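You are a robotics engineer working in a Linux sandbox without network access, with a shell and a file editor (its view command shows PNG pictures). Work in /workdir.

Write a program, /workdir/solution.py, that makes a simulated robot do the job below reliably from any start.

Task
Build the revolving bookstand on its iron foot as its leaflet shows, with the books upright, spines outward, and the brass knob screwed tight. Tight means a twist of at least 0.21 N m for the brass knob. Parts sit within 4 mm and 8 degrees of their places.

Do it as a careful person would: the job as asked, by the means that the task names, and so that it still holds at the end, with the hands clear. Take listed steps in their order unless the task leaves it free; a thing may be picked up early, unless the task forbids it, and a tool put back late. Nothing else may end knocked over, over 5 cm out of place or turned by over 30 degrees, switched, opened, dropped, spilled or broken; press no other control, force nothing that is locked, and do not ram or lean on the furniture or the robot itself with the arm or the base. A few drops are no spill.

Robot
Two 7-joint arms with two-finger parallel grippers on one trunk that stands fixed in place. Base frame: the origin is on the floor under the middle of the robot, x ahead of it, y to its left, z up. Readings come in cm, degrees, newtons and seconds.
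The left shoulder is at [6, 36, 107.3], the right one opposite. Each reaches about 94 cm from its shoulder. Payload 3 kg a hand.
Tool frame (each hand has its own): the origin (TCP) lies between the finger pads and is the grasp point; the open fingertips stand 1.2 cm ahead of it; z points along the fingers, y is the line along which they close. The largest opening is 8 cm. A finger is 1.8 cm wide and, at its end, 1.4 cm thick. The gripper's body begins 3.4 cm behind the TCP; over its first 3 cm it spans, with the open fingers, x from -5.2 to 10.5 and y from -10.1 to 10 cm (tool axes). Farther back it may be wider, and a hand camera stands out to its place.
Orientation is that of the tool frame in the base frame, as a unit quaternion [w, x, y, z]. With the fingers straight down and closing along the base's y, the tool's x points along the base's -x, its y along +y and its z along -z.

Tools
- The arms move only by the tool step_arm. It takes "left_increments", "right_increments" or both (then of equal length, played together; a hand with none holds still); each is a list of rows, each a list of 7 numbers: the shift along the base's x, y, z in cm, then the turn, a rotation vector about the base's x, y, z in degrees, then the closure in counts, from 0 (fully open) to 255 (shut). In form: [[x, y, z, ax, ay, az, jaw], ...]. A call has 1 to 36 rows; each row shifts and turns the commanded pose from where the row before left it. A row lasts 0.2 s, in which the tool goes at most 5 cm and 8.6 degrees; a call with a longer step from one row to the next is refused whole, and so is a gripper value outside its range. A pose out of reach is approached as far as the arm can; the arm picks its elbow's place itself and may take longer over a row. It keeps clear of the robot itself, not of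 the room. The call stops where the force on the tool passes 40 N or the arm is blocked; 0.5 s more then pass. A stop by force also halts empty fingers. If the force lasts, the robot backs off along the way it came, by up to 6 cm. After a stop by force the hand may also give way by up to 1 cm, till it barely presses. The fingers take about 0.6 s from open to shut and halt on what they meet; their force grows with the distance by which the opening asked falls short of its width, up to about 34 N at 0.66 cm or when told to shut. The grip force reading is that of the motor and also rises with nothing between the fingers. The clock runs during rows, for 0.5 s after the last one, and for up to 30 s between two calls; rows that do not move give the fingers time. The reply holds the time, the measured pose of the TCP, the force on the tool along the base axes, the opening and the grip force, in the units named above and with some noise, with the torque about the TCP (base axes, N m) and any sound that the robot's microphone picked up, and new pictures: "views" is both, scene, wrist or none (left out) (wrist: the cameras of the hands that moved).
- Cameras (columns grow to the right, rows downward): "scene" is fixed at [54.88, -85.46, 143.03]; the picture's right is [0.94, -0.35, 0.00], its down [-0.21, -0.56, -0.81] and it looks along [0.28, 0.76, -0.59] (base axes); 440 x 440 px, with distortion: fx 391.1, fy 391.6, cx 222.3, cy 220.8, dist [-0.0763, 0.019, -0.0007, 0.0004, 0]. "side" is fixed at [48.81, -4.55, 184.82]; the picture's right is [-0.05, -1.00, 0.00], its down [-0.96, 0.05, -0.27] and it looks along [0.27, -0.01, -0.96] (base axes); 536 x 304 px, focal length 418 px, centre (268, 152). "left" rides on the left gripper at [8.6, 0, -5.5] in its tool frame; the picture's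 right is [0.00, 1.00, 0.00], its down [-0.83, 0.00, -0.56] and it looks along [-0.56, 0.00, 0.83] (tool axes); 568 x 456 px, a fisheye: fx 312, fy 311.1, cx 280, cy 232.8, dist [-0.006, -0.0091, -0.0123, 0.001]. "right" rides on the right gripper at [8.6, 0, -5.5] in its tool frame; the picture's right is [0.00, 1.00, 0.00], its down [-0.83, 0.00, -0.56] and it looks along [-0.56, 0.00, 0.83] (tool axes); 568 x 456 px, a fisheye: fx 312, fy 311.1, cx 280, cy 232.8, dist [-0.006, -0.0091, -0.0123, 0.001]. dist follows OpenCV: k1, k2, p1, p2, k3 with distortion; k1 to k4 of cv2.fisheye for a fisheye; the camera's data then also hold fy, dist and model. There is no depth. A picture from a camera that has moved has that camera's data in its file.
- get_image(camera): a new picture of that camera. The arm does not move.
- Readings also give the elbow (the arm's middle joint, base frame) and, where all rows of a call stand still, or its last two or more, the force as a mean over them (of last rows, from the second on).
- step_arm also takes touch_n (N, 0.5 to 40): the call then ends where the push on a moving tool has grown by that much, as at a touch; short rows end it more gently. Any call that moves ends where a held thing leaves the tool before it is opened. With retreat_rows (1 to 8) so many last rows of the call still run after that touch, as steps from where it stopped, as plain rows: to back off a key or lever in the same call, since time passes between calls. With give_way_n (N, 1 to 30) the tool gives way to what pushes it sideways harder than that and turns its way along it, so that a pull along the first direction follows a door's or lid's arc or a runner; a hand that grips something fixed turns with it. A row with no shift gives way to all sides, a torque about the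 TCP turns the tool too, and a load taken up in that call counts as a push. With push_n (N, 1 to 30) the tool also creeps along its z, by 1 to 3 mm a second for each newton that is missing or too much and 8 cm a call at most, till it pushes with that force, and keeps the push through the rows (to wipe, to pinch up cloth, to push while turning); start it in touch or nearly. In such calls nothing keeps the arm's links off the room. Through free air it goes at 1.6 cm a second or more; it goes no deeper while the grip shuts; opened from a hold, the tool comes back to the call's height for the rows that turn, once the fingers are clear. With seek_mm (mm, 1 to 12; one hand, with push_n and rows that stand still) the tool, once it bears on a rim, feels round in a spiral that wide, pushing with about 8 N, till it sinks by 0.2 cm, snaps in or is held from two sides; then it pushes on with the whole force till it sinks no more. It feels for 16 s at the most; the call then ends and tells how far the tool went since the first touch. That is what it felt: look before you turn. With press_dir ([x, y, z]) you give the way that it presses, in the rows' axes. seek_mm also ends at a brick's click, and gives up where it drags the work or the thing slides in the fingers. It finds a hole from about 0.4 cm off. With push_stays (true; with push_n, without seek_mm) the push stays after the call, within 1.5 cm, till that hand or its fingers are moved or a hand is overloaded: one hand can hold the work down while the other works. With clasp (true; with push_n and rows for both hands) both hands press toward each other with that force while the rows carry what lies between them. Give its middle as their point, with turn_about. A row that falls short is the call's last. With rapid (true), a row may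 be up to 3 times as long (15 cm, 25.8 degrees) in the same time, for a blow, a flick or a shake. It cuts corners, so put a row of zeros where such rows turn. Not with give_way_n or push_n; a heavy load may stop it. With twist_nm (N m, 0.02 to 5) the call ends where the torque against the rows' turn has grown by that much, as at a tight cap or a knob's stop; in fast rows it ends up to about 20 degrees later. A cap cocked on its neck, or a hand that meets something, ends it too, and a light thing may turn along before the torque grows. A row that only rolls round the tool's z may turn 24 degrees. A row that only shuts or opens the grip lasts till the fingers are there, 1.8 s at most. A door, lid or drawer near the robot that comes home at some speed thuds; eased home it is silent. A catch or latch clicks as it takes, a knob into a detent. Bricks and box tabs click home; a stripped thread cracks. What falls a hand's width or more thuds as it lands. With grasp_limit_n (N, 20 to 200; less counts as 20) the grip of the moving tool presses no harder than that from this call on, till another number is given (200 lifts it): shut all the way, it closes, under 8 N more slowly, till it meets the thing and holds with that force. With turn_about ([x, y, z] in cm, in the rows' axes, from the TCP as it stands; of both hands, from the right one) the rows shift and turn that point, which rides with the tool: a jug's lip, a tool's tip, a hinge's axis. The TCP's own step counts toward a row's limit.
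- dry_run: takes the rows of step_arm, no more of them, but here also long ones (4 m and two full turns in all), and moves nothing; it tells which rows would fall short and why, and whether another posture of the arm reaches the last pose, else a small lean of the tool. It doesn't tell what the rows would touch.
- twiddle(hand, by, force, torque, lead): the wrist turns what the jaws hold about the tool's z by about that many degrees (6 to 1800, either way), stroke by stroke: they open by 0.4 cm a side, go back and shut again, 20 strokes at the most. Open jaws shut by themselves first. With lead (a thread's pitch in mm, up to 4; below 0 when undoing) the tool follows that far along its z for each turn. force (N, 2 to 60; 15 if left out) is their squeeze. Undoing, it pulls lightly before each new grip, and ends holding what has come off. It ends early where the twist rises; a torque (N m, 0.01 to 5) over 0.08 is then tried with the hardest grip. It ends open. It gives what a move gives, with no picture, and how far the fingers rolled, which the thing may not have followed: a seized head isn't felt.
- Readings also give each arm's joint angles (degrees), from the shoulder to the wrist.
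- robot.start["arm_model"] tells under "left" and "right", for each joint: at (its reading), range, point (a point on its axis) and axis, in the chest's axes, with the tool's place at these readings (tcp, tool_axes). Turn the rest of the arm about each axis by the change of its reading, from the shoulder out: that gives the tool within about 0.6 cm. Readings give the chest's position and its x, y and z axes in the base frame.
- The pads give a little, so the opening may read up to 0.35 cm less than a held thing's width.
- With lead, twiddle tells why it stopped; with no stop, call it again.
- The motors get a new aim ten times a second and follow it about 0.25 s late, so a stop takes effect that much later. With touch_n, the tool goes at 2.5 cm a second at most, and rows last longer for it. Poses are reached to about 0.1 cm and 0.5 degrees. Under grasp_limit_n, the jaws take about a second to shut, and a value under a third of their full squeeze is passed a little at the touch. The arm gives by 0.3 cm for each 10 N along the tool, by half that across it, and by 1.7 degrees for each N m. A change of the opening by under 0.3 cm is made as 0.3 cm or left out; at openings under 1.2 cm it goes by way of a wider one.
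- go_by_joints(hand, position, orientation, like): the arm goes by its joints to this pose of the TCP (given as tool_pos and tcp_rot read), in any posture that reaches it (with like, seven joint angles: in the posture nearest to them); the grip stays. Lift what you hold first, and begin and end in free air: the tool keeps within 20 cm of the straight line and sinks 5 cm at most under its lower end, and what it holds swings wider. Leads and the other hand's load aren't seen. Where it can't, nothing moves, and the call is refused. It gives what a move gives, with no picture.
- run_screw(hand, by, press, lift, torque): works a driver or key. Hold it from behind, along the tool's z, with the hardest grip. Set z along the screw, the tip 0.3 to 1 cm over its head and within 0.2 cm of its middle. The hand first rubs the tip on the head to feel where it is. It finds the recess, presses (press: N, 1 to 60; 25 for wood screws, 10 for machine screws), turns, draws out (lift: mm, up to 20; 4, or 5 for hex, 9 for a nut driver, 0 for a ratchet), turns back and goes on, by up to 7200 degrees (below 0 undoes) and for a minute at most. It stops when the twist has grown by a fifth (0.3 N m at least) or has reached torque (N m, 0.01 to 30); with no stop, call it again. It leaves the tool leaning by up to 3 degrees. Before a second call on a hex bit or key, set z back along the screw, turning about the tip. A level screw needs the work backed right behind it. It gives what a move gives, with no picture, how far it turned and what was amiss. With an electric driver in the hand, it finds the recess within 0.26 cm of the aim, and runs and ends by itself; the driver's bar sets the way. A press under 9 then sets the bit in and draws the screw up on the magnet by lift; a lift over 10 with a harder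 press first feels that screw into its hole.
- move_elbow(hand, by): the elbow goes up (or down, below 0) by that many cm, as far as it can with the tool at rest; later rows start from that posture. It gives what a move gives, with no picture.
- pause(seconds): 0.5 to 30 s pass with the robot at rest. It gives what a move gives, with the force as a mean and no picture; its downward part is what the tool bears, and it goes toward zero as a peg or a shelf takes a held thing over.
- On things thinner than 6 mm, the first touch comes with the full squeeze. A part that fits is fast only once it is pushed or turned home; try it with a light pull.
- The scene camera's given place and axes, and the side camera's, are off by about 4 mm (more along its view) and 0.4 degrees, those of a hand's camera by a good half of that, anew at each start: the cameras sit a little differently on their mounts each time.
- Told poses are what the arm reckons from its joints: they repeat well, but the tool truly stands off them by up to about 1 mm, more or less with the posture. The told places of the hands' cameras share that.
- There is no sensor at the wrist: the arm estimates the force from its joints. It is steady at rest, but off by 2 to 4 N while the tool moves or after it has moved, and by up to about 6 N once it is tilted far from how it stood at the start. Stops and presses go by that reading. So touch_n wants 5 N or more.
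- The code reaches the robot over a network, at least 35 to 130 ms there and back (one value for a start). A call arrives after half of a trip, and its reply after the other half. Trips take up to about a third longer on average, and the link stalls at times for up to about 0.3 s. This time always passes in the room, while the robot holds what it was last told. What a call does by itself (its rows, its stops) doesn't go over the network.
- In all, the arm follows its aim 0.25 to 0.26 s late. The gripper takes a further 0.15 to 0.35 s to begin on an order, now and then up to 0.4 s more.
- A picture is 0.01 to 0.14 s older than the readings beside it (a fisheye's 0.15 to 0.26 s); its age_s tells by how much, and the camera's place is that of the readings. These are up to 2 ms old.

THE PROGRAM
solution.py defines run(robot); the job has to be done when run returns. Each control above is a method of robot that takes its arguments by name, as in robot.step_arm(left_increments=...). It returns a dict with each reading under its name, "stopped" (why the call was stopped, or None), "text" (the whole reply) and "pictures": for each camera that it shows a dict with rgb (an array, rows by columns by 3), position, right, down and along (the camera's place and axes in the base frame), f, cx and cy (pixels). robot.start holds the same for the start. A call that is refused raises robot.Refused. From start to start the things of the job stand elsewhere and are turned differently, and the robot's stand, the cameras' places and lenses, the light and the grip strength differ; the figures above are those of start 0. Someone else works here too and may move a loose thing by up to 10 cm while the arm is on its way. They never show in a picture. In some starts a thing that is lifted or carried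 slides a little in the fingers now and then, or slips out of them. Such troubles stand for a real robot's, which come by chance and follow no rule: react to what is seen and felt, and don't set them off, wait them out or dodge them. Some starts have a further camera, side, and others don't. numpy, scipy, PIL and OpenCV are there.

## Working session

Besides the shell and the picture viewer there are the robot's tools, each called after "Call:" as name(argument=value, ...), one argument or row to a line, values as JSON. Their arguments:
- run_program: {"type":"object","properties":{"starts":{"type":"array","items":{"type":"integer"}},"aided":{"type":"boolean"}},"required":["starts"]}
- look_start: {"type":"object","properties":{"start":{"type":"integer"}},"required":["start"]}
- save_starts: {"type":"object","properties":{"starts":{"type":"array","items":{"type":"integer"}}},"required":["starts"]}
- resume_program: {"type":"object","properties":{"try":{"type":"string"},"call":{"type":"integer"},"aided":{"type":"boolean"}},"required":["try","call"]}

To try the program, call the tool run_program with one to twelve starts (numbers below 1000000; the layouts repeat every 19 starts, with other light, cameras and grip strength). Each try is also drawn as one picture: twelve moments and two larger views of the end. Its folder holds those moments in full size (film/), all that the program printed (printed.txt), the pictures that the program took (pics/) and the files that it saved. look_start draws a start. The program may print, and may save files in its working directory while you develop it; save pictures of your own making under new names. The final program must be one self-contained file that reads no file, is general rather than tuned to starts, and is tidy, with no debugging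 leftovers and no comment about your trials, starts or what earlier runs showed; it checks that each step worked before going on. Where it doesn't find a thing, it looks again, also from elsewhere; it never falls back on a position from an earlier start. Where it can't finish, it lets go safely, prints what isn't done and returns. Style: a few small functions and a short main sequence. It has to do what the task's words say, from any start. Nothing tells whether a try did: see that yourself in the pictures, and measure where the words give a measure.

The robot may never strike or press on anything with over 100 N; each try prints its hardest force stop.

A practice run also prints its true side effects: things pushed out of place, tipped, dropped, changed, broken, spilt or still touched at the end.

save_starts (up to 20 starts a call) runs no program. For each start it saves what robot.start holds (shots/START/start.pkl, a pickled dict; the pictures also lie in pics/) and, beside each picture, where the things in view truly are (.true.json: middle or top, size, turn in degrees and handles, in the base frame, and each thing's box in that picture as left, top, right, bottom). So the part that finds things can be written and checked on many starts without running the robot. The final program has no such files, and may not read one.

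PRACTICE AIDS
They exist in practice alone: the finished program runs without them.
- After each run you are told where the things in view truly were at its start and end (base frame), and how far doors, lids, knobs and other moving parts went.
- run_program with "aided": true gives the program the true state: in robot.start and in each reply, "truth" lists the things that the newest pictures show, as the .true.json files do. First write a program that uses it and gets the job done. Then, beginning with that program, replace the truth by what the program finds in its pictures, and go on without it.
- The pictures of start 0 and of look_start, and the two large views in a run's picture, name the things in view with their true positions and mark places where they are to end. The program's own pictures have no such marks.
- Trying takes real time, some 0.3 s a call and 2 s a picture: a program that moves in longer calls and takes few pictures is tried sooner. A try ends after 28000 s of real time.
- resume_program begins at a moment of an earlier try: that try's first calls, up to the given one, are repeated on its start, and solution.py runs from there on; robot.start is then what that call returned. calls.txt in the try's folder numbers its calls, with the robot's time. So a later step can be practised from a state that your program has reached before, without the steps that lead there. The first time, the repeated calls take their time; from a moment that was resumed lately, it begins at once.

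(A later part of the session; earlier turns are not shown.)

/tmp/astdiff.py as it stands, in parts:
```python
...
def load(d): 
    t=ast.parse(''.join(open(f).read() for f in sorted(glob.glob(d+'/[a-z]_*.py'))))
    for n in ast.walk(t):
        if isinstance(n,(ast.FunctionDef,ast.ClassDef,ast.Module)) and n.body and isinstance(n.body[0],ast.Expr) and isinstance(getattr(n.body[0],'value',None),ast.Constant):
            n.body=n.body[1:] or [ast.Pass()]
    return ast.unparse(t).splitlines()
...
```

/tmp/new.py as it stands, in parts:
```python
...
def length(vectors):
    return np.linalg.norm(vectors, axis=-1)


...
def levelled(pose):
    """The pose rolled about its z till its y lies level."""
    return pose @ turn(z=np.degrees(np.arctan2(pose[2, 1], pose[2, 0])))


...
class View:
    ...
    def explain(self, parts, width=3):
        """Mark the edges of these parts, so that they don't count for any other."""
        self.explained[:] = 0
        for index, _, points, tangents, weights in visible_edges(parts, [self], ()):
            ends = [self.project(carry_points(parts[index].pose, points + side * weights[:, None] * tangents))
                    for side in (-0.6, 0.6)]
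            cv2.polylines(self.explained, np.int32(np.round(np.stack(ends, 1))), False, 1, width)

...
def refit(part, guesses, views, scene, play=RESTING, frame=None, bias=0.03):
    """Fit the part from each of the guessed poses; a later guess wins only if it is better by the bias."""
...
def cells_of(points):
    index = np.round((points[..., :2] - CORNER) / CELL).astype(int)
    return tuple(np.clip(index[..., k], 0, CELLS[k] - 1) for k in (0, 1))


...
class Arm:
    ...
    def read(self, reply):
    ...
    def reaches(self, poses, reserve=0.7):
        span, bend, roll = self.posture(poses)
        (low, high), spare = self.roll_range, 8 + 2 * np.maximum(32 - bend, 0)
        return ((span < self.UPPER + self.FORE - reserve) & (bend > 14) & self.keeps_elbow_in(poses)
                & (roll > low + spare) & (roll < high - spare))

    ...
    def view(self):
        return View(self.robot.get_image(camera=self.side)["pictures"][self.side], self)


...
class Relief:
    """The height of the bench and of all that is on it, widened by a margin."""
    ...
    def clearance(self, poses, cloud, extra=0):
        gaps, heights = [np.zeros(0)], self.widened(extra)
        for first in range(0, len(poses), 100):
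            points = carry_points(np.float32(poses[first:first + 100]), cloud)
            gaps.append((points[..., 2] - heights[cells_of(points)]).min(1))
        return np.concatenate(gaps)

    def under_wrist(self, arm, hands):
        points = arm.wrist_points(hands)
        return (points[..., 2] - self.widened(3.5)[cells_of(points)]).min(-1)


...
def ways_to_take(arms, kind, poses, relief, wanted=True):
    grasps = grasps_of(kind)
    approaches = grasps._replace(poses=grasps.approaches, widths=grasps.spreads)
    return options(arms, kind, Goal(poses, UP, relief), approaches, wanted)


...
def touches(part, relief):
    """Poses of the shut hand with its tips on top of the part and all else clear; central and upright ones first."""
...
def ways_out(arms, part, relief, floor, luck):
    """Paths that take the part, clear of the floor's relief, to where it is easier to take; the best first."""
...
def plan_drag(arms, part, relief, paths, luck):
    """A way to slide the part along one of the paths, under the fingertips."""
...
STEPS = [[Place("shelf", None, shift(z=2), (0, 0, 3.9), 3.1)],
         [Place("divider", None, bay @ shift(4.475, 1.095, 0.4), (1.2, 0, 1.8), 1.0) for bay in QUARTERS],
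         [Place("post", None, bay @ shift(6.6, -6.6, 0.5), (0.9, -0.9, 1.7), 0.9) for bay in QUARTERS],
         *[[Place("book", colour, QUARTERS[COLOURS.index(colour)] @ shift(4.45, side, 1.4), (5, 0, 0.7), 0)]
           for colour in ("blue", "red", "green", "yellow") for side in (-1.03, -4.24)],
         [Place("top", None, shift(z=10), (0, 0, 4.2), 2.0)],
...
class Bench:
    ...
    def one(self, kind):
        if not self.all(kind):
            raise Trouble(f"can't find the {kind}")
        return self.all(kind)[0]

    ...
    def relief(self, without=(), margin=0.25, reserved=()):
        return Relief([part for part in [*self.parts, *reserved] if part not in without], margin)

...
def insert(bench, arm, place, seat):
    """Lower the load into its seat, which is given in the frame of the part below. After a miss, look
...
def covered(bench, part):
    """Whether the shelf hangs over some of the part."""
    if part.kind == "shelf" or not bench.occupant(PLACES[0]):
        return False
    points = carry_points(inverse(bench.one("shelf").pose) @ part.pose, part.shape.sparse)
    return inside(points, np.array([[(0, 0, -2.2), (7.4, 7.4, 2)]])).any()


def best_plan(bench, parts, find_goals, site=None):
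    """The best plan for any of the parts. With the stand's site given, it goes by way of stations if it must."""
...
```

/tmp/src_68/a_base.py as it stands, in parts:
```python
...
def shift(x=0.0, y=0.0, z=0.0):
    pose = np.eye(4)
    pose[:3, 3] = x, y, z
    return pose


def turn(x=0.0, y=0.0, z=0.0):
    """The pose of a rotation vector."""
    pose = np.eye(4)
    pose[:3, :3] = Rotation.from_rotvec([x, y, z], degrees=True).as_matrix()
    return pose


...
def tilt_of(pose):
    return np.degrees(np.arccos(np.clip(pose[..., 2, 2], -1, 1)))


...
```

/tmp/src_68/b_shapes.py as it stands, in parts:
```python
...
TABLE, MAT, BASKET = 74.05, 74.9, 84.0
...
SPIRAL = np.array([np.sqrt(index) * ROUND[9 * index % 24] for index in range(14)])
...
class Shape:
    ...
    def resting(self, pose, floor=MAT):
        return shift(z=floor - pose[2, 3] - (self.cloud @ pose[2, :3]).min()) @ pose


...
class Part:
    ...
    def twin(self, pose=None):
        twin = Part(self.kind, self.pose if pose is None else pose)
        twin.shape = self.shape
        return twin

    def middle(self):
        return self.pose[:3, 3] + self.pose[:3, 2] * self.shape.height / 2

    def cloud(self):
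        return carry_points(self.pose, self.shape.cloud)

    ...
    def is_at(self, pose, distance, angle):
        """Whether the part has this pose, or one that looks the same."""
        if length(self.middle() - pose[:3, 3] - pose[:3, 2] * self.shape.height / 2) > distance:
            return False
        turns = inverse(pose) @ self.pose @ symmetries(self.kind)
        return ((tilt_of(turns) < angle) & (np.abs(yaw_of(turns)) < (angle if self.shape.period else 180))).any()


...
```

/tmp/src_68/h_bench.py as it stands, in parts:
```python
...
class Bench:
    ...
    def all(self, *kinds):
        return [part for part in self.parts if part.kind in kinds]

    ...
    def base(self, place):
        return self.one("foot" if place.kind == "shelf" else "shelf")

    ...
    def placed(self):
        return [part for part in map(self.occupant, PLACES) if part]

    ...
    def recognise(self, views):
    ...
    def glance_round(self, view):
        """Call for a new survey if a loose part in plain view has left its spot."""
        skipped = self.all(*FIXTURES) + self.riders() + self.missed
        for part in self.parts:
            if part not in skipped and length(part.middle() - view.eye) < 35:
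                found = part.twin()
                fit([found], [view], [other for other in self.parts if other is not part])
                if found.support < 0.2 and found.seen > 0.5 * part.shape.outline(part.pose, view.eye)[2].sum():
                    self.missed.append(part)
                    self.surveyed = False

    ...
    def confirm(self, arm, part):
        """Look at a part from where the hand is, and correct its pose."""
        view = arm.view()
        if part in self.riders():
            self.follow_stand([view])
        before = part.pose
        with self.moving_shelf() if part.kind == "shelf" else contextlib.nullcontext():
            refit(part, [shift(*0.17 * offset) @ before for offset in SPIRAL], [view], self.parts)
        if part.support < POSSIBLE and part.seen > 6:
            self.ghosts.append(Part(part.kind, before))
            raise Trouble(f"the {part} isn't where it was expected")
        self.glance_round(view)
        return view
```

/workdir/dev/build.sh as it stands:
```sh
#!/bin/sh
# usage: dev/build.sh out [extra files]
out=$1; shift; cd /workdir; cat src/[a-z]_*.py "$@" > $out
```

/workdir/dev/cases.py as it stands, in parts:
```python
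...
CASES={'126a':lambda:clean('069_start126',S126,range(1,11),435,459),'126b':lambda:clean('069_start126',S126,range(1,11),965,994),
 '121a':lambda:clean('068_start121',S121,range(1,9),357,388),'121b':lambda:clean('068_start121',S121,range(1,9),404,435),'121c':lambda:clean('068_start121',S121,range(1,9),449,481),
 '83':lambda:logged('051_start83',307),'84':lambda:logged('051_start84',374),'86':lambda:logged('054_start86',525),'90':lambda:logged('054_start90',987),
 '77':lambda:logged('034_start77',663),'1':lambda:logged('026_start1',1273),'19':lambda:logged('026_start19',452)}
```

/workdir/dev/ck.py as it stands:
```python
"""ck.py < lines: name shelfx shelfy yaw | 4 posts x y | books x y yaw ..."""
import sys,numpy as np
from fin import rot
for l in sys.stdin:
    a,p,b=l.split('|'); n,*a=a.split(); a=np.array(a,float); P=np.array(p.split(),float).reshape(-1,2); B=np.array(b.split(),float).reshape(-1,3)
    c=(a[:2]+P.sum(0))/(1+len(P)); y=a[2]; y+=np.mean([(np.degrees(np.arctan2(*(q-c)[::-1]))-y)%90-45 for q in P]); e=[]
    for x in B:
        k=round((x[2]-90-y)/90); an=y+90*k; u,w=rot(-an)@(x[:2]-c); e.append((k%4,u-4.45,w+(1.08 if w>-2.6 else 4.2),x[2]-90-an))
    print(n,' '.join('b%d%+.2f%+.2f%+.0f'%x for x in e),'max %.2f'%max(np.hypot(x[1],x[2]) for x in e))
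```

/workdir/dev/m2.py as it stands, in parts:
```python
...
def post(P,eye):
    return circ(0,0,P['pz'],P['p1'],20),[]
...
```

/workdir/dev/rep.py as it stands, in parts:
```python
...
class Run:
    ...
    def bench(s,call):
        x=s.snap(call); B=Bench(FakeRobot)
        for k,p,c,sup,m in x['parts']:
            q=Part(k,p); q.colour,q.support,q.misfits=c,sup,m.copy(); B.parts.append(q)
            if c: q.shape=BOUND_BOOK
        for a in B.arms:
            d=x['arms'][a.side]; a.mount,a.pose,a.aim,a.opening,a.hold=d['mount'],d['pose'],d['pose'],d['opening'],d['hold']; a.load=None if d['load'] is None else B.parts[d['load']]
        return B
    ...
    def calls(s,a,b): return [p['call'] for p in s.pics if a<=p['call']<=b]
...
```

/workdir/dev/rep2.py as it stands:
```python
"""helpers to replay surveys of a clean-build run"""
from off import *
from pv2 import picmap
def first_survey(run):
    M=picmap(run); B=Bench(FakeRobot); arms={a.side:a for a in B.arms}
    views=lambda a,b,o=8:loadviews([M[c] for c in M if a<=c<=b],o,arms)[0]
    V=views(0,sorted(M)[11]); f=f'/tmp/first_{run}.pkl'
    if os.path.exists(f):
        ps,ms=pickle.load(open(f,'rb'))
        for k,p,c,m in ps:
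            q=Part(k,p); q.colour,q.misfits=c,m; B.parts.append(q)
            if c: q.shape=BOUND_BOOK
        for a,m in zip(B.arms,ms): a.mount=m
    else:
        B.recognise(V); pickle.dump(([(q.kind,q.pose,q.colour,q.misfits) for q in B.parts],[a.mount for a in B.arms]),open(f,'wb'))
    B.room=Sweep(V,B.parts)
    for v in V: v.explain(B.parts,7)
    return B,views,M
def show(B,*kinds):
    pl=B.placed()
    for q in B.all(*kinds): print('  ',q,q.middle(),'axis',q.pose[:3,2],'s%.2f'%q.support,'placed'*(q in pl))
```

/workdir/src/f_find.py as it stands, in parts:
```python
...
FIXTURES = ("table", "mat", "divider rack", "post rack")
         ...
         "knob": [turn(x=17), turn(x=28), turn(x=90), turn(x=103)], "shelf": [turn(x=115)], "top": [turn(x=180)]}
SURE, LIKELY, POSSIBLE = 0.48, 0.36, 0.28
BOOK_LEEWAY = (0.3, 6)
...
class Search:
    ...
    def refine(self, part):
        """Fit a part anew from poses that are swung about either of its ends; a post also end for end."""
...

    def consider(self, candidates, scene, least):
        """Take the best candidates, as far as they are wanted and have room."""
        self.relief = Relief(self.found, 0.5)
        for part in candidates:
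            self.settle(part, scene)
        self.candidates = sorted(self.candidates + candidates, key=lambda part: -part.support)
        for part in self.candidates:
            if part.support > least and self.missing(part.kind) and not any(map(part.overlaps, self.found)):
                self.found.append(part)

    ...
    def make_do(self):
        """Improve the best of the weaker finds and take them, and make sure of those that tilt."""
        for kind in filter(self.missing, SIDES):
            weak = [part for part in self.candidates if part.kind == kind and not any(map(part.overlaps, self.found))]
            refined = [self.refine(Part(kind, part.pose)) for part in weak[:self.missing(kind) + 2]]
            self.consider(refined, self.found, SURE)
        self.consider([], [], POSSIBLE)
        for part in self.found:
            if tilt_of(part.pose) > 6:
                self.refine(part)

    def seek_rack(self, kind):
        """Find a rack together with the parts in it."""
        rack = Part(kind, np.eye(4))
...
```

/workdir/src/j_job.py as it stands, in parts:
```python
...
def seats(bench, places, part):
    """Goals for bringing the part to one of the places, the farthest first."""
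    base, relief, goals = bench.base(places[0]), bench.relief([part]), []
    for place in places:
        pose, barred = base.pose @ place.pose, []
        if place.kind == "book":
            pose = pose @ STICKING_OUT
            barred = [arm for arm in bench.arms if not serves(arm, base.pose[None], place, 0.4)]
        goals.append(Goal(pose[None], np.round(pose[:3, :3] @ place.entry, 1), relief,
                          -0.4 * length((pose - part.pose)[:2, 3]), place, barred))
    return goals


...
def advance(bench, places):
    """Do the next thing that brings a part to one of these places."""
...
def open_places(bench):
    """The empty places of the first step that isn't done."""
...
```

```bash
cd /workdir; grep -n '"mat"\|^MAT\|TABLE *[,=]' src/a_base.py src/b_shapes.py | cut -c1-160; cat > /tmp/l4.py <<'E'
import sys; sys.path.insert(0,'/workdir/dev')
from cases import *
def go(name,P,V):
    for q in P:
        if q.kind!='post' or tilt_of(q.pose)<60: continue
        O=[o for o in P if o is not q]
        for v in V: v.explain(O)
        m=q.middle(); a=q.pose[:3,2]
        flat=q.shape.resting(shift(*m)@turn(z=np.degrees(np.arctan2(a[1],a[0])))@turn(y=90)@shift(z=-q.shape.height/2))
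        f=q.twin(); refit(f,[flat@shift(0,y,z) for y in (0,-.3,.3,-.6,.6) for z in (0,-.5,.5)],V,O,bias=0)
        g=q.twin(); refit(g,[flat@shift(0,y,z+q.shape.height)@turn(x=180) for y in (0,-.3,.3,-.6,.6) for z in (0,-.5,.5)],V,O,bias=0)
        d=lambda q:'%s a%.0f t%.0f s%.2f'%(q.middle().round(1),np.degrees(np.arctan2(q.pose[1,2],q.pose[0,2])),tilt_of(q.pose),q.support)
        print(name,d(q),'low %.2f'%(q.cloud()[:,2].min()-MAT),'->',d(f),'| flipped',d(g),flush=True)
for name in sys.argv[1:]:
    if name[0]=='c':
        R=Run('074_start126'); c=int(name[1:]); B=R.bench(c); go(name,B.parts,[R.view(k,B) for k in R.calls(0,c)]); continue
    B,V,_=CASES[name](); D=pickle.load(open(f'/tmp/case_{name}.pkl','rb')); P=[]
    for k,p,c,s in D['parts']: P.append(Part(k,p)); P[-1].support=s
    go(name,P,V)
E
(OMP_NUM_THREADS=1 python3 /tmp/l4.py 126a 121a 121b 121c > /tmp/o1 2>&1 &  OMP_NUM_THREADS=1 python3 /tmp/l4.py c30 c64 90 84 > /tmp/o2 2>&1; wait); cat /tmp/o1 /tmp/o2 | cut -c1-220
```

```text
src/b_shapes.py:5:TABLE, MAT, BASKET = 74.05, 74.9, 84.0
src/b_shapes.py:101:    "mat": slab(32.8, 81.9, MAT - TABLE),
126a [62.5 13.8 75.4] a176 t91 s0.44 low -0.23 -> [62.5 13.8 75.5] a176 t90 s0.41 | flipped [61.7 13.8 75.5] a-4 t90 s0.33
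126a [83.1  4.8 74.6] a43 t81 s0.44 low -1.55 -> [82.8  5.  75.5] a41 t90 s0.29 | flipped [83.6  5.4 75.5] a-141 t90 s0.28
121a [ 78.3 -20.1  75.7] a101 t93 s0.47 low -0.01 -> [ 78.3 -20.1  75.5] a101 t90 s0.45 | flipped [ 78.1 -19.2  75.5] a-79 t90 s0.41
121b [ 85.9 -12.8  75. ] a-91 t84 s0.46 low -0.99 -> [ 85.5 -12.7  75.5] a-90 t90 s0.45 | flipped [ 85.5 -13.6  75.5] a90 t90 s0.39
121c [ 85.5 -12.7  75.4] a-88 t90 s0.47 low -0.12 -> [ 85.5 -12.7  75.5] a-88 t90 s0.45 | flipped [ 85.5 -13.5  75.5] a91 t90 s0.39
c30 [62.5 13.7 75.3] a175 t92 s0.40 low -0.36 -> [62.5 13.7 75.5] a176 t90 s0.38 | flipped [62.3 13.7 75.5] a-5 t90 s0.27
c30 [83.1  4.8 74.6] a43 t82 s0.44 low -1.51 -> [82.7  5.1 75.5] a41 t90 s0.31 | flipped [83.5  5.6 75.5] a-138 t90 s0.28
c30 [ 94.6 -52.4  74.1] a-179 t90 s0.34 low -1.44 -> [ 94.6 -52.   75.5] a-179 t90 s0.22 | flipped [ 94.1 -52.   75.5] a-1 t90 s0.19
c64 [62.5 13.8 75.6] a176 t90 s0.50 low -0.00 -> [62.5 13.8 75.5] a176 t90 s0.50 | flipped [62.4 13.8 75.5] a-4 t90 s0.28
c64 [82.9  5.  74.7] a39 t80 s0.44 low -1.50 -> [82.8  5.  75.5] a38 t90 s0.42 | flipped [83.5  5.5 75.5] a-142 t90 s0.35
c64 [ 94.6 -52.4  74.1] a-179 t90 s0.34 low -1.44 -> [ 94.6 -52.   75.5] a-180 t90 s0.22 | flipped [ 94.1 -52.   75.5] a-1 t90 s0.19
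90 [81.  14.4 75.6] a90 t89 s0.44 low 0.07 -> [81.  14.5 75.5] a90 t90 s0.45 | flipped [81.  15.2 75.5] a-90 t90 s0.34
90 [70.7 12.9 75.6] a80 t91 s0.45 low -0.03 -> [70.7 12.9 75.5] a80 t90 s0.45 | flipped [70.9 13.8 75.5] a-100 t90 s0.41
84 [ 69.8 -10.7  75.6] a-100 t91 s0.66 low -0.04 -> [ 69.8 -10.7  75.5] a-100 t90 s0.66 | flipped [ 69.7 -11.5  75.5] a81 t90 s0.49
```

```bash
cd /workdir; grep -n -A7 "def is_at" src/b_shapes.py; grep -n "^SPIRAL\|^ROUND" src/*.py; python3 - <<'E'
def sub(f,a,b):
    s=open(f).read(); assert s.count(a)==1,(f,a); open(f,'w').write(s.replace(a,b))
sub('src/f_find.py','''    def consider(self, candidates, scene, least):
''','''    def lay_flat(self, post):
        """Fit a post anew as lying on the bench, if its shadow has drawn the fit down into it."""
        ground, middle = Relief([part for part in self.found if part.kind == "mat"], 0), post.middle()
        if ground.clearance(post.pose[None], post.shape.sparse)[0] < -0.3:
            level = shift(*middle) @ turn(z=np.degrees(np.arctan2(post.pose[1, 2], post.pose[0, 2]))) @ turn(y=90)
            flat = post.shape.resting(level @ shift(z=-post.shape.height / 2), ground.heights[cells_of(middle)])
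            refit(post, [flat @ shift(0, *0.3 * offset) for offset in SPIRAL], self.views, self.found, bias=0)

    def consider(self, candidates, scene, least):
''')
sub('src/f_find.py','''            if tilt_of(part.pose) > 6:
                self.refine(part)
''','''            if tilt_of(part.pose) > 6:
                self.refine(part)
            if part.kind == "post" and tilt_of(part.pose) > 60:
                self.lay_flat(part)
''')
sub('src/f_find.py','SURE, LIKELY, POSSIBLE = 0.48, 0.36, 0.28','SURE, LIKELY, POSSIBLE, FAINT = 0.48, 0.36, 0.28, 0.2')
sub('src/h_bench.py','if part.support < POSSIBLE and part.seen > 6:','if part.support < (FAINT if part.kind == "post" else POSSIBLE) and part.seen > 6:')
sub('src/h_bench.py','if found.support < 0.2 and','if found.support < FAINT and')
sub('src/j_job.py','''        pose, barred = base.pose @ place.pose, []
''','''        pose, barred = base.pose @ place.pose, []
        if any(other.is_at(pose, 2, 25) for other in bench.all(part.kind) if other is not part):
            continue
''')
sub('src/j_job.py','"""Goals for bringing the part to one of the places, the farthest first."""','"""Goals for bringing the part to one of the places, the farthest first, unless another stands askew in it."""')
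E
cat > /tmp/l5.py <<'E'
import sys; sys.path.insert(0,'/workdir/dev')
from cases import *
import off
d=lambda p:'%s t%.0f'%(p[:3,3].round(1),tilt_of(p))
def fo(b,p):
    print('  follow',p.arm.side,p.part,'PLACE' if p.goal.place else 'ASIDE',d(p.part.pose),'->',d(p.pose),'cost %.1f'%p.cost,flush=True); p.part.pose=p.pose
def dr(b,p):
    print('  drag',p.part,d(p.part.pose),'->',d(p.part.pose@p.poses[-1]),flush=True); p.part.pose=p.part.pose@p.poses[-1]
G=advance.__globals__; G['follow']=fo; G['drag']=dr
for name in sys.argv[1:]:
    B,V,A=CASES[name](); t=time.time(); ok=B.recognise(V); pl=B.placed()
    print(name,len(V),ok,len(pl),'%.0fs'%(time.time()-t),*['%s t%.0f s%.2f'%(q.middle().round(1),tilt_of(q.pose),q.support) for q in B.all('post') if q not in pl],flush=True)
    for _ in range(8):
        P=open_places(B)
        if P[0].kind!='post': print('  posts done'); break
        try: advance(B,P)
        except Trouble as e: print('  ',e); B.setbacks+=1
E
(OMP_NUM_THREADS=1 timeout 400 python3 /tmp/l5.py 126a 86 83 > /tmp/o1 2>&1 &  OMP_NUM_THREADS=1 timeout 400 python3 /tmp/l5.py 121b 90 > /tmp/o2 2>&1; wait); cat /tmp/o1 /tmp/o2 | cut -c1-200
```

```text
158:    def is_at(self, pose, distance, angle):
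159-        """Whether the part has this pose, or one that looks the same."""
160-        if length(self.middle() - pose[:3, 3] - pose[:3, 2] * self.shape.height / 2) > distance:
161-            return False
162-        turns = inverse(pose) @ self.pose @ symmetries(self.kind)
163-        return ((tilt_of(turns) < angle) & (np.abs(yaw_of(turns)) < (angle if self.shape.period else 180))).any()
164-
165-
src/b_shapes.py:7:ROUND = np.array([(np.cos(a), np.sin(a)) for a in np.radians(np.arange(0, 360, 15))])
src/b_shapes.py:8:SPIRAL = np.array([np.sqrt(index) * ROUND[9 * index % 24] for index in range(14)])
126a 12 True 8 88s [59.   2.2 82.3] t16 s0.64 [62.5 13.8 75.4] t91 s0.45 [83.   4.9 75.5] t90 s0.29
  follow left post PLACE [59.2  0.9 77.7] t16 -> [77.8  1.3 77.4] t0 cost -6.4
  follow left green book ASIDE [62.7 17.9 74.8] t0 -> [78.8 12.8 74.9] t0 cost 3.1
  follow left green book ASIDE [78.8 12.8 74.9] t0 -> [79.  23.2 74.9] t0 cost 4.0
  follow right post PLACE [67.2 13.4 75.5] t91 -> [68.4 10.4 77.4] t0 cost 15.2
   no way to take the post to its place
   no way to take the post to its place
   no way to take the post to its place
   no way to take the post to its place
86 12 True 8 48s [ 75.  -29.2  76.5] t92 s0.48
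  follow right post ASIDE [ 74.2 -33.8  76.6] t92 -> [83.1 -5.2 75.5] t90 cost 33.5
  follow right post PLACE [83.1 -5.2 75.5] t90 -> [ 70.9 -11.1  77.4] t0 cost 4.4
  posts done
83 12 True 7 23s [ 73.4 -42.   80.1] t0 s0.60 [ 80.8 -36.   76.4] t91 s0.50
  follow right post PLACE [ 73.4 -42.   75.4] t0 -> [77.1  0.1 77.4] t0 cost -14.9
  follow right post ASIDE [ 84.9 -38.3  76.5] t91 -> [ 64.8 -37.3  75.5] t90 cost 21.5
  follow right post PLACE [ 64.8 -37.3  75.5] t90 -> [ 69.9 -11.   77.4] t0 cost 3.0
  posts done
121b 12 True 8 61s [ 85.5 -12.7  75.5] t90 s0.44
  follow right post ASIDE [85.5 -8.  75.5] t90 -> [ 67.6 -35.7  75.5] t90 cost 35.5
  follow right post PLACE [ 67.6 -35.7  75.5] t90 -> [ 71.2 -12.8  77.4] t0 cost -0.8
  posts done
90 12 True 13 108s [81.  14.4 75.6] t89 s0.44 [70.7 12.9 75.6] t91 s0.45
  drag blue book [66.3  4.6 78.3] t0 -> [66.3 13.6 78.3] t0
  follow left post PLACE [81.   9.7 75.6] t89 -> [66.8  7.  77.3] t0 cost 1.9
  drag post [69.9  8.3 75.6] t91 -> [70.9 14.2 75.6] t91
  follow left blue book ASIDE [66.3 13.6 78.3] t0 -> [86.  21.5 74.9] t0 cost 5.3
   no way to take the post to its place
   no way to take the post to its place
   no way to take the post to its place
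   no way to take the post to its place
```

```bash
cd /workdir; cat > /tmp/l6.py <<'E'
import sys; sys.path.insert(0,'/workdir/dev')
from cases import *
d=lambda p:'%s t%.0f'%(p[:3,3].round(1),tilt_of(p))
R=Run('074_start126'); B=R.bench(64); site=B.one('shelf').pose
B.parts=[q for q in B.parts if q.kind!='post']
holes=sorted([site@p.pose for p in STEPS[2]],key=lambda p:p[0,3])
q=Part('post',shift(82.8,5.1,MAT+.65)@turn(z=38)@turn(y=90)@shift(z=-4.7)); q.pose=levelled(q.pose); base=list(B.parts)
for n in (3,4):
    B.parts=base+[q]+[Part('post',h) for h in (holes[:3] if n==3 else holes[1:])]
    rel=B.relief([q]); T=ways_to_take(B.arms,'post',q.pose[None],rel)[0]
    over=[o for o in B.parts if o.cloud()[:,2].min()>q.cloud()[:,2].max()]
    paths=ways_out(B.arms,q,rel,B.relief([q,*over],0),B.luck); H=touches(q,rel)
    print('far hole','empty' if n==3 else 'filled','takes',np.isfinite(T).sum((1,2)),'paths',[d(p[-1]) for p in paths],'touches',len(H),[int((a.reaches(H)&(rel.under_wrist(a,H)>0)).sum()) for a in B.arms],'covered',covered(B,q))
    p=best_plan(B,[q],functools.partial(seats,B,open_places(B)),site); print('  plan',p and (p.arm.side,d(p.pose),p.cost),'drag',bool(plan_drag(B.arms,q,rel,paths,B.luck)))
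B.parts=[o for o in base if o.kind in FIXTURES]+[q]; print('bare',np.isfinite(ways_to_take(B.arms,'post',q.pose[None],B.relief([q]))[0]).sum((1,2)))
print([(str(o),o.middle().round(0)) for o in base if length(o.middle()-q.middle())<20])
E
OMP_NUM_THREADS=1 python3 /tmp/l6.py 2>&1 | cut -c1-420
```

```text
far hole empty takes [0 0] paths ['[76.7  0.4 75.6] t90'] touches 514 [13, 0] covered False
  plan None drag True
far hole filled takes [0 0] paths [] touches 223 [1, 0] covered False
  plan None drag False
bare [33  8]
[('foot', array([69.,  1., 77.])), ('shelf', array([69.,  1., 84.])), ('divider', array([66., -3., 82.])), ('divider', array([72., -1., 82.])), ('divider', array([71.,  5., 82.])), ('divider', array([65.,  3., 82.])), ('mat', array([72., -3., 74.])), ('table', array([75., -1., 74.])), ('green book', array([72., 17., 79.]))]
```

```bash
cd /workdir; sh dev/build.sh solution.py; python3 dev/lint.py solution.py; python3 -m py_compile solution.py; awk 'length>120' solution.py | wc -l; cp solution.py dev/solution_75.py; diff dev/solution_68.py solution.py | grep '^[<>]' | cut -c1-130
```

```text
long [] lines 2100
unused ['__str__']
longest [(38, 'advance'), (36, 'fit'), (30, 'insert'), (29, 'rate'), (26, 'recognise'), (25, 'plan_move')]
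0
<             return np.ones(3)
<         colours /= colours.mean(1, keepdims=True)
<         return np.median(colours[colours[:, 2] >= np.median(colours[:, 2])], 0)
>             return np.full(3, 170.0)
>         levels = colours.mean(1, keepdims=True)
>         tints = colours / levels
>         palest = tints[:, 2] >= np.median(tints[:, 2])
>         return np.median(tints[palest], 0) * np.median(levels[palest])
<                    np.where(shown[:, None], view.colours(points) / view.white, np.nan))
>                    np.where(shown[:, None], view.colours(points) / view.white * view.white.mean(), np.nan))
< SURE, LIKELY, POSSIBLE = 0.48, 0.36, 0.28
> SURE, LIKELY, POSSIBLE, FAINT = 0.48, 0.36, 0.28, 0.2
> COCKED = np.array([shift(z=0.6) @ turn(*tilt * way) @ shift(z=-0.25) for tilt in (10, 15) for way in ROUND])
>     if part.kind == "post" and loose.support < SURE:
>         refit(loose, [loose.pose, *part.pose @ COCKED], views, others, LOOSE, bias=0.2)
> def pale_share(post, views, scene):
>     """How much of a lying post is seen to be nearly as pale as the mat; less where little of it shows."""
>     points = carry_points(post.pose, np.linspace(1.2, 9.8, 10)[:, None] * UP)
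>     levels = np.vstack([view.colours(points[view.shows(points, scene)]) / view.white for view in views]).mean(1)
>     return np.sum(levels > 0.5) / (len(levels) + 15)
> 
> 
<         """What speaks against a find: it has proved wrong, floats in the air, or is part of the room."""
>         """What speaks against a find: it has proved wrong, is a shadow, floats in the air, or is part of the room."""
>         if part.kind == "post" and tilt_of(part.pose) > 60:
>             doubt += max(0.2 - 0.5 * pale_share(part, self.views, self.found), 0)
>     def lay_flat(self, post):
>         """Fit a post anew as lying on the bench, if its shadow has drawn the fit down into it."""
>         ground, middle = Relief([part for part in self.found if part.kind == "mat"], 0), post.middle()
>         if ground.clearance(post.pose[None], post.shape.sparse)[0] < -0.3:
>             level = shift(*middle) @ turn(z=np.degrees(np.arctan2(post.pose[1, 2], post.pose[0, 2]))) @ turn(y=90)
>             flat = post.shape.resting(level @ shift(z=-post.shape.height / 2), ground.heights[cells_of(middle)])
>             refit(post, [flat @ shift(0, *0.3 * offset) for offset in SPIRAL], self.views, self.found, bias=0)
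> 
>             if part.kind == "post" and tilt_of(part.pose) > 60:
>                 self.lay_flat(part)
<                 if found.support < 0.2 and found.seen > 0.5 * part.shape.outline(part.pose, view.eye)[2].sum():
>                 if found.support < FAINT and found.seen > 0.5 * part.shape.outline(part.pose, view.eye)[2].sum():
<         if part.support < POSSIBLE and part.seen > 6:
>         if part.support < (FAINT if part.kind == "post" else POSSIBLE) and part.seen > 6:
<     refit(part, guesses, [arm.view()], bench.parts, TAKEN, arm.pose)
>     refit(part, guesses, [arm.view()], bench.parts, TAKEN, arm.pose, 0.1)
<     A load that twice meets the rim at the same wrong height is nearer to the camera than was thought, or farther."""
>     A load that twice meets the rim at the same wrong height is nearer to the camera than was thought, or farther.
>     A post that has missed may have jolted the others out, which calls for a new survey."""
>         bench.surveyed &= part.kind != "post"
<     """Goals for bringing the part to one of the places, the farthest first."""
>     """Goals for bringing the part to one of the places, the farthest first, unless another stands askew in it."""
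>         if any(other.is_at(pose, 2, 25) for other in bench.all(part.kind) if other is not part):
>             continue
>     others = [part for part in parts if part not in urgent]
<         plan = best_plan(bench, [part for part in parts if part not in urgent], find_seats, site)
<     if not plan:
>         plan = best_plan(bench, others, find_seats, site)
>     if plan:
>         follow(bench, plan)
>     elif not any(set_free(bench, part, loose, site) for part in others):
>         bench.ghosts += [Part(kind, part.pose) for part in parts if part.support < SURE]
<     follow(bench, plan)
```

Call:
run_program(
  starts=[127,128,129,130,131],
)

```text
start 127: the program ran to its end; ended at 1658 s after 800 calls; force stops 0; side effects: none; picture: runs/075_start127/film.png
truly, at the start (base frame, cm): iron foot middle [82.1, -7.0, 77.4], turned -173.0 degrees; turning shelf middle [79.5, 14.9, 81.6], turned 16.0 degrees; divider panel middle [75.1, 29.5, 79.8], turned -90.0 degrees; divider panel middle [79.4, 29.5, 79.8], turned -90.0 degrees; divider panel middle [83.7, 29.4, 79.8], turned -90.0 degrees; divider panel middle [88.0, 29.4, 79.8], turned -90.0 degrees; corner post middle [75.0, -42.0, 80.1], turned -90.0 degrees; corner post middle [79.3, -42.0, 80.1], turned -90.0 degrees; corner post middle [83.6, -42.1, 80.1], turned -90.0 degrees; corner post middle [87.9, -42.1, 80.1], turned -90.0 degrees; red miniature book middle [65.1, 13.5, 78.7], turned -90.0 degrees; red miniature book middle [65.0, -32.5, 78.7], turned -90.0 degrees; blue miniature book middle [63.3, -20.0, 78.7], turned 75.0 degrees; blue miniature book middle [60.8, 27.6, 78.7], turned 157.0 degrees; yellow miniature book middle [60.3, 1.3, 78.7], turned 46.0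 degrees; yellow miniature book middle [65.0, -38.5, 78.7], turned -90.0 degrees
truly, at the end (base frame, cm): iron foot middle [68.6, -1.0, 77.4], turned -58.0 degrees; turning shelf middle [68.6, -1.1, 83.6], turned 52.0 degrees; divider panel middle [72.7, -2.9, 82.0], turned -38.0 degrees; divider panel middle [66.7, -5.3, 82.0], turned -128.0 degrees; divider panel middle [64.4, 0.8, 82.0], turned 142.0 degrees; divider panel middle [70.5, 3.1, 82.0], turned 52.0 degrees; corner post middle [69.7, -10.4, 82.1], turned 179.0 degrees; corner post middle [59.3, -2.2, 82.1], turned 175.0 degrees; corner post middle [67.4, 8.2, 82.1], turned 151.0 degrees; corner post middle [77.8, 0.1, 82.1], turned -139.0 degrees; red miniature book middle [74.7, -0.3, 82.1], turned 142.0 degrees; red miniature book middle [72.1, 1.8, 82.1], turned 143.0 degrees; blue miniature book middle [67.5, 5.0, 82.1], turned -127.0 degrees; blue miniature book middle [65.6, 2.4, 82.1], turned -127.0 degrees; yellow miniature book middle [62.5, -1.9, 82.1], turned -37.0 degrees; yellow miniature book middle [65.0, -4.0, 82.1], turned -37.0 degrees
the green book slipped out of the fingers
the green book slipped out of the fingers
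Done.

start 128: the program ran to its end; ended at 1742 s after 829 calls; force stops 0; side effects: none; picture: runs/075_start128/film.png
truly, at the start (base frame, cm): iron foot middle [74.0, -4.6, 77.4], turned 165.0 degrees; turning shelf middle [81.0, 15.0, 81.6], turned -88.0 degrees; divider panel middle [73.5, 29.5, 79.8], turned -90.0 degrees; divider panel middle [77.8, 29.5, 79.8], turned -90.0 degrees; divider panel middle [82.1, 29.5, 79.8], turned -90.0 degrees; divider panel middle [86.4, 29.5, 79.8], turned -90.0 degrees; corner post middle [73.5, -42.0, 80.1], turned -90.0 degrees; corner post middle [77.8, -42.0, 80.1], turned -90.0 degrees; corner post middle [82.1, -42.0, 80.1], turned -90.0 degrees; corner post middle [86.4, -42.0, 80.1], turned -90.0 degrees; red miniature book middle [65.0, 18.9, 78.7], turned 122.0 degrees; red miniature book middle [61.3, -32.4, 78.7], turned -177.0 degrees; blue miniature book middle [63.5, -20.5, 78.7], turned -90.0 degrees; blue miniature book middle [61.9, 30.3, 78.7], turned -22.0 degrees; yellow miniature book middle [60.7, 0.5, 78.7], turned 36.0 degrees; yellow miniature book middle [68.1, -37.5, 78.7], turned 173.0 degrees
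truly, at the end (base frame, cm): iron foot middle [69.1, -2.0, 77.4], turned -62.0 degrees; turning shelf middle [69.1, -2.1, 83.6], turned -35.0 degrees; divider panel middle [64.8, -0.4, 82.0], turned 145.0 degrees; divider panel middle [73.4, -3.7, 82.0], turned -35.0 degrees; divider panel middle [67.5, -6.3, 82.0], turned -125.0 degrees; divider panel middle [70.8, 2.2, 82.0], turned 55.0 degrees; corner post middle [70.8, -11.2, 82.1], turned -46.0 degrees; corner post middle [59.5, -4.4, 82.3], turned 156.0 degrees; corner post middle [67.4, 7.1, 82.1], turned 70.0 degrees; corner post middle [78.3, -0.4, 82.1], turned -159.0 degrees; red miniature book middle [72.4, 1.1, 82.1], turned 146.0 degrees; red miniature book middle [75.2, -0.7, 82.1], turned 146.0 degrees; blue miniature book middle [68.0, 4.0, 82.1], turned -124.0 degrees; blue miniature book middle [66.1, 1.3, 82.1], turned -126.0 degrees; yellow miniature book middle [63.2, -3.4, 82.1], turned -34.0 degrees; yellow miniature book middle [65.8, -5.3, 82.1], turned -34.0 degrees
the red book slipped out of the fingers
the blue book slipped out of the fingers
the green book slipped out of the fingers
Done.

start 129: the program ran to its end; ended at 1662 s after 773 calls; force stops 0; side effects: none; picture: runs/075_start129/film.png
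truly, at the start (base frame, cm): iron foot middle [77.6, -7.4, 77.4], turned -92.0 degrees; turning shelf middle [81.9, 13.9, 81.6], turned -90.0 degrees; divider panel middle [75.0, 28.7, 79.8], turned -92.0 degrees; divider panel middle [79.3, 28.5, 79.8], turned -92.0 degrees; divider panel middle [83.6, 28.4, 79.8], turned -92.0 degrees; divider panel middle [87.9, 28.2, 79.8], turned -92.0 degrees; corner post middle [72.3, -42.8, 80.1], turned -92.0 degrees; corner post middle [76.6, -42.9, 80.1], turned -92.0 degrees; corner post middle [80.9, -43.1, 80.1], turned -92.0 degrees; corner post middle [85.2, -43.2, 80.1], turned -92.0 degrees; red miniature book middle [66.8, -6.6, 78.7], turned -45.0 degrees; red miniature book middle [62.7, -32.9, 78.7], turned -92.0 degrees; blue miniature book middle [66.7, -39.8, 78.7], turned 131.0 degrees; blue miniature book middle [62.2, 22.8, 78.7], turned -3.0 degrees; yellow miniature book middle [61.3, 3.0, 78.7], turned 103.0 degrees; yellow miniature book middle [60.6, -39.8, 78.7], turned 6.0 degrees
truly, at the end (base frame, cm): iron foot middle [68.6, -3.2, 77.4], turned -110.0 degrees; turning shelf middle [68.6, -3.2, 83.6], turned -35.0 degrees; divider panel middle [72.9, -4.8, 82.0], turned 145.0 degrees; divider panel middle [64.4, -1.5, 82.0], turned -35.0 degrees; divider panel middle [67.0, -7.4, 82.0], turned 55.0 degrees; divider panel middle [70.3, 1.1, 82.0], turned 56.0 degrees; corner post middle [77.8, -1.5, 82.1], turned 159.0 degrees; corner post middle [70.3, -12.3, 82.1], turned -126.0 degrees; corner post middle [59.5, -4.8, 82.1], turned -51.0 degrees; corner post middle [67.0, 6.1, 82.1], turned -126.0 degrees; red miniature book middle [72.0, -0.1, 82.1], turned 148.0 degrees; red miniature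 book middle [74.7, -1.8, 82.1], turned 145.0 degrees; blue miniature book middle [67.5, 3.0, 82.1], turned -125.0 degrees; blue miniature book middle [65.6, 0.3, 82.1], turned -125.0 degrees; yellow miniature book middle [62.7, -4.4, 82.1], turned -35.0 degrees; yellow miniature book middle [65.4, -6.2, 82.1], turned -34.0 degrees
the shelf isn't where it was expected
Done.

start 130: the program ran to its end; ended at 1470 s after 703 calls; force stops 0; side effects: none; picture: runs/075_start130/film.png
truly, at the start (base frame, cm): iron foot middle [83.1, 1.5, 77.4], turned 159.0 degrees; turning shelf middle [81.0, 20.0, 81.6], turned -88.0 degrees; divider panel middle [73.5, 34.5, 79.8], turned -90.0 degrees; divider panel middle [77.8, 34.5, 79.8], turned -90.0 degrees; divider panel middle [82.1, 34.5, 79.8], turned -90.0 degrees; divider panel middle [86.4, 34.5, 79.8], turned -90.0 degrees; corner post middle [73.5, -37.0, 80.1], turned -90.0 degrees; corner post middle [77.8, -37.0, 80.1], turned -90.0 degrees; corner post middle [82.1, -37.0, 80.1], turned -90.0 degrees; corner post middle [86.4, -37.0, 80.1], turned -90.0 degrees; red miniature book middle [66.8, 15.9, 78.7], turned 87.0 degrees; red miniature book middle [66.0, -32.4, 78.7], turned 177.0 degrees; blue miniature book middle [69.1, -22.9, 78.7], turned -87.0 degrees; blue miniature book middle [59.6, 32.3, 78.7], turned 96.0 degrees; yellow miniature book middle [57.6, 12.4, 78.7], turned 179.0 degrees; yellow miniature book middle [73.9, -17.2, 78.7], turned -99.0 degrees
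truly, at the end (base frame, cm): iron foot middle [69.1, -2.1, 77.4], turned -172.0 degrees; turning shelf middle [69.1, -2.1, 83.6], turned -33.0 degrees; divider panel middle [64.8, -0.6, 82.0], turned 147.0 degrees; divider panel middle [73.4, -3.6, 82.0], turned -33.0 degrees; divider panel middle [67.6, -6.4, 82.0], turned -123.0 degrees; divider panel middle [70.7, 2.2, 82.0], turned 57.0 degrees; corner post middle [71.0, -11.3, 82.1], turned -139.0 degrees; corner post middle [60.0, -4.1, 82.1], turned 146.0 degrees; corner post middle [67.2, 7.0, 82.1], turned -48.0 degrees; corner post middle [78.3, -0.3, 82.1], turned -153.0 degrees; red miniature book middle [75.0, -0.8, 82.1], turned 147.0 degrees; red miniature book middle [72.3, 1.0, 82.1], turned 148.0 degrees; blue miniature book middle [67.8, 3.7, 82.1], turned -124.0 degrees; blue miniature book middle [66.0, 1.0, 82.1], turned -123.0 degrees; yellow miniature book middle [65.9, -5.4, 82.1], turned -33.0 degrees; yellow miniature book middle [63.2, -3.4, 82.1], turned -33.0 degrees
Done.

start 131: the program ran to its end; ended at 1547 s after 809 calls; force stops 0; side effects: none; picture: runs/075_start131/film.png
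truly, at the start (base frame, cm): iron foot middle [78.5, -6.4, 77.4], turned -89.0 degrees; turning shelf middle [81.8, 15.1, 81.6], turned -87.0 degrees; divider panel middle [74.1, 29.5, 79.8], turned -89.0 degrees; divider panel middle [78.4, 29.6, 79.8], turned -89.0 degrees; divider panel middle [82.7, 29.6, 79.8], turned -89.0 degrees; divider panel middle [87.0, 29.7, 79.8], turned -89.0 degrees; corner post middle [74.8, -42.0, 80.1], turned -89.0 degrees; corner post middle [79.1, -41.9, 80.1], turned -89.0 degrees; corner post middle [83.4, -41.9, 80.1], turned -89.0 degrees; corner post middle [87.7, -41.8, 80.1], turned -89.0 degrees; red miniature book middle [64.3, 13.4, 78.7], turned -89.0 degrees; red miniature book middle [64.0, -44.0, 78.7], turned 119.0 degrees; blue miniature book middle [71.3, -19.6, 78.7], turned -56.0 degrees; blue miniature book middle [62.8, 22.6, 78.7], turned 33.0 degrees; yellow miniature book middle [59.6, -4.6, 78.7], turned -10.0 degrees; yellow miniature book middle [83.9, -35.9, 78.7], turned -4.0 degrees
truly, at the end (base frame, cm): iron foot middle [68.4, 3.0, 77.4], turned 33.0 degrees; turning shelf middle [68.4, 2.9, 83.6], turned -135.0 degrees; divider panel middle [64.5, 5.2, 82.0], turned -45.0 degrees; divider panel middle [72.3, 0.6, 82.0], turned -45.0 degrees; divider panel middle [66.1, -1.0, 82.0], turned 46.0 degrees; divider panel middle [70.7, 6.8, 82.0], turned 45.0 degrees; corner post middle [68.5, -6.4, 82.1], turned 162.0 degrees; corner post middle [59.1, 2.8, 82.1], turned -64.0 degrees; corner post middle [68.4, 12.2, 82.1], turned -180.0 degrees; corner post middle [77.7, 2.9, 82.1], turned -43.0 degrees; red miniature book middle [74.7, 3.1, 82.1], turned 135.0 degrees; red miniature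 book middle [72.2, 5.5, 82.1], turned 136.0 degrees; blue miniature book middle [66.0, 6.7, 82.1], turned -135.0 degrees; blue miniature book middle [68.4, 9.1, 82.1], turned -135.0 degrees; yellow miniature book middle [62.3, 2.8, 82.1], turned -45.0 degrees; yellow miniature book middle [64.6, 0.4, 82.1], turned -45.0 degrees
Done.
```

```bash
cd /workdir; cp -rl runs/075_* keep/; cd dev; python3 ck.py <<'E'
127 68.6 -1.1 52 | 69.7 -10.4 59.3 -2.2 67.4 8.2 77.8 0.1 | 74.7 -0.3 142 72.1 1.8 143 67.5 5.0 -127 65.6 2.4 -127 62.5 -1.9 -37 65.0 -4.0 -37
128 69.1 -2.1 -35 | 70.8 -11.2 59.5 -4.4 67.4 7.1 78.3 -0.4 | 72.4 1.1 146 75.2 -0.7 146 68.0 4.0 -124 66.1 1.3 -126 63.2 -3.4 -34 65.8 -5.3 -34
129 68.6 -3.2 -35 | 77.8 -1.5 70.3 -12.3 59.5 -4.8 67.0 6.1 | 72.0 -0.1 148 74.7 -1.8 145 67.5 3.0 -125 65.6 0.3 -125 62.7 -4.4 -35 65.4 -6.2 -34
130 69.1 -2.1 -33 | 71.0 -11.3 60.0 -4.1 67.2 7.0 78.3 -0.3 | 75.0 -0.8 147 72.3 1.0 148 67.8 3.7 -124 66.0 1.0 -123 65.9 -5.4 -33 63.2 -3.4 -33
131 68.4 2.9 -135 | 68.5 -6.4 59.1 2.8 68.4 12.2 77.7 2.9 | 74.7 3.1 135 72.2 5.5 136 66.0 6.7 -135 68.4 9.1 -135 62.3 2.8 -45 64.6 0.4 -45
E
tail -135 ../keep/075_start128/calls.txt | awk '{printf "%s:%d:%s ",$1,$2,substr($4,1,2)}'
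```

```text
127 b0-0.06-0.16-0 b0-0.00+0.06+1 b1+0.12+0.06+1 b1+0.02+0.15+1 b2-0.08-0.08+1 b2+0.04+0.07+1 max 0.17
128 b1+0.17+0.10-0 b1+0.23-0.11-0 b2-0.16-0.39-0 b2-0.08-0.21-2 b3-0.22+0.03-0 b3-0.08+0.12-0 max 0.42
129 b1-0.04+0.06+3 b1+0.11-0.01-0 b2-0.01-0.19-0 b2+0.01-0.01-0 b3-0.02+0.04-0 b3-0.09+0.17+1 max 0.19
130 b1-0.09+0.03+0 b1-0.06+0.15+1 b2-0.13+0.02-1 b2-0.11+0.15+0 b3+0.03+0.17+0 b3-0.17-0.07+0 max 0.18
131 b2+0.12-0.11-0 b2+0.07+0.24+1 b3-0.04+0.07-0 b3-0.06-0.21-0 b0-0.09-0.09-0 b0-0.00+0.11-0 max 0.25
695:1320:st 696:1321:st 697:1327:st 698:1329:st 699:1331:st 700:1332:st 701:1332:ge 702:1334:st 703:1336:st 704:1338:st 705:1341:st 706:1343:st 707:1345:st 708:1345:ge 709:1351:st 710:1353:go 711:1355:st 712:1356:ge 713:1358:st 714:1358:ge 715:1361:st 716:1361:ge 717:1365:st 718:1365:ge 719:1367:st 720:1367:ge 721:1370:st 722:1370:ge 723:1375:st 724:1377:go 725:1379:st 726:1379:ge 727:1381:st 728:1381:ge 729:1384:st 730:1384:ge 731:1388:st 732:1388:ge 733:1390:st 734:1390:ge 735:1393:st 736:1393:ge 737:1397:st 738:1399:go 739:1423:st 740:1423:ge 741:1424:st 742:1432:st 743:1432:ge 744:1435:st 745:1436:st 746:1436:ge 747:1438:st 748:1438:ge 749:1447:st 750:1448:st 751:1449:st 752:1449:ge 753:1450:st 754:1451:ge 755:1452:st 756:1453:st 757:1454:st 758:1455:st 759:1456:st 760:1459:st 761:1459:ge 762:1461:st 763:1462:st 764:1462:ge 765:1464:st 766:1468:st 767:1470:st 768:1470:ge 769:1473:st 770:1474:st 771:1474:ge 772:1476:st 773:1476:ge 774:1484:st 775:1487:st 776:1488:st 777:1489:ge 778:1490:st 779:1490:ge 780:1491:st 781:1492:st 782:1493:st 783:1494:st 784:1496:st 785:1496:ge 786:1504:st 787:1505:st 788:1506:st 789:1512:st 790:1516:st 791:1519:st 792:1582:tw 793:1647:tw 794:1673:tw 795:1675:st 796:1676:st 797:1679:st 798:1685:st 799:1687:go 800:1692:st 801:1694:go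 802:1697:st 803:1697:ge 804:1699:st 805:1699:ge 806:1702:st 807:1703:ge 808:1706:st 809:1706:ge 810:1708:st 811:1709:ge 812:1712:st 813:1712:ge 814:1716:st 815:1718:go 816:1720:st 817:1720:ge 818:1722:st 819:1722:ge 820:1726:st 821:1726:ge 822:1729:st 823:1730:ge 824:1732:st 825:1732:ge 826:1735:st 827:1735:ge 828:1739:st 829:1741:go 
```

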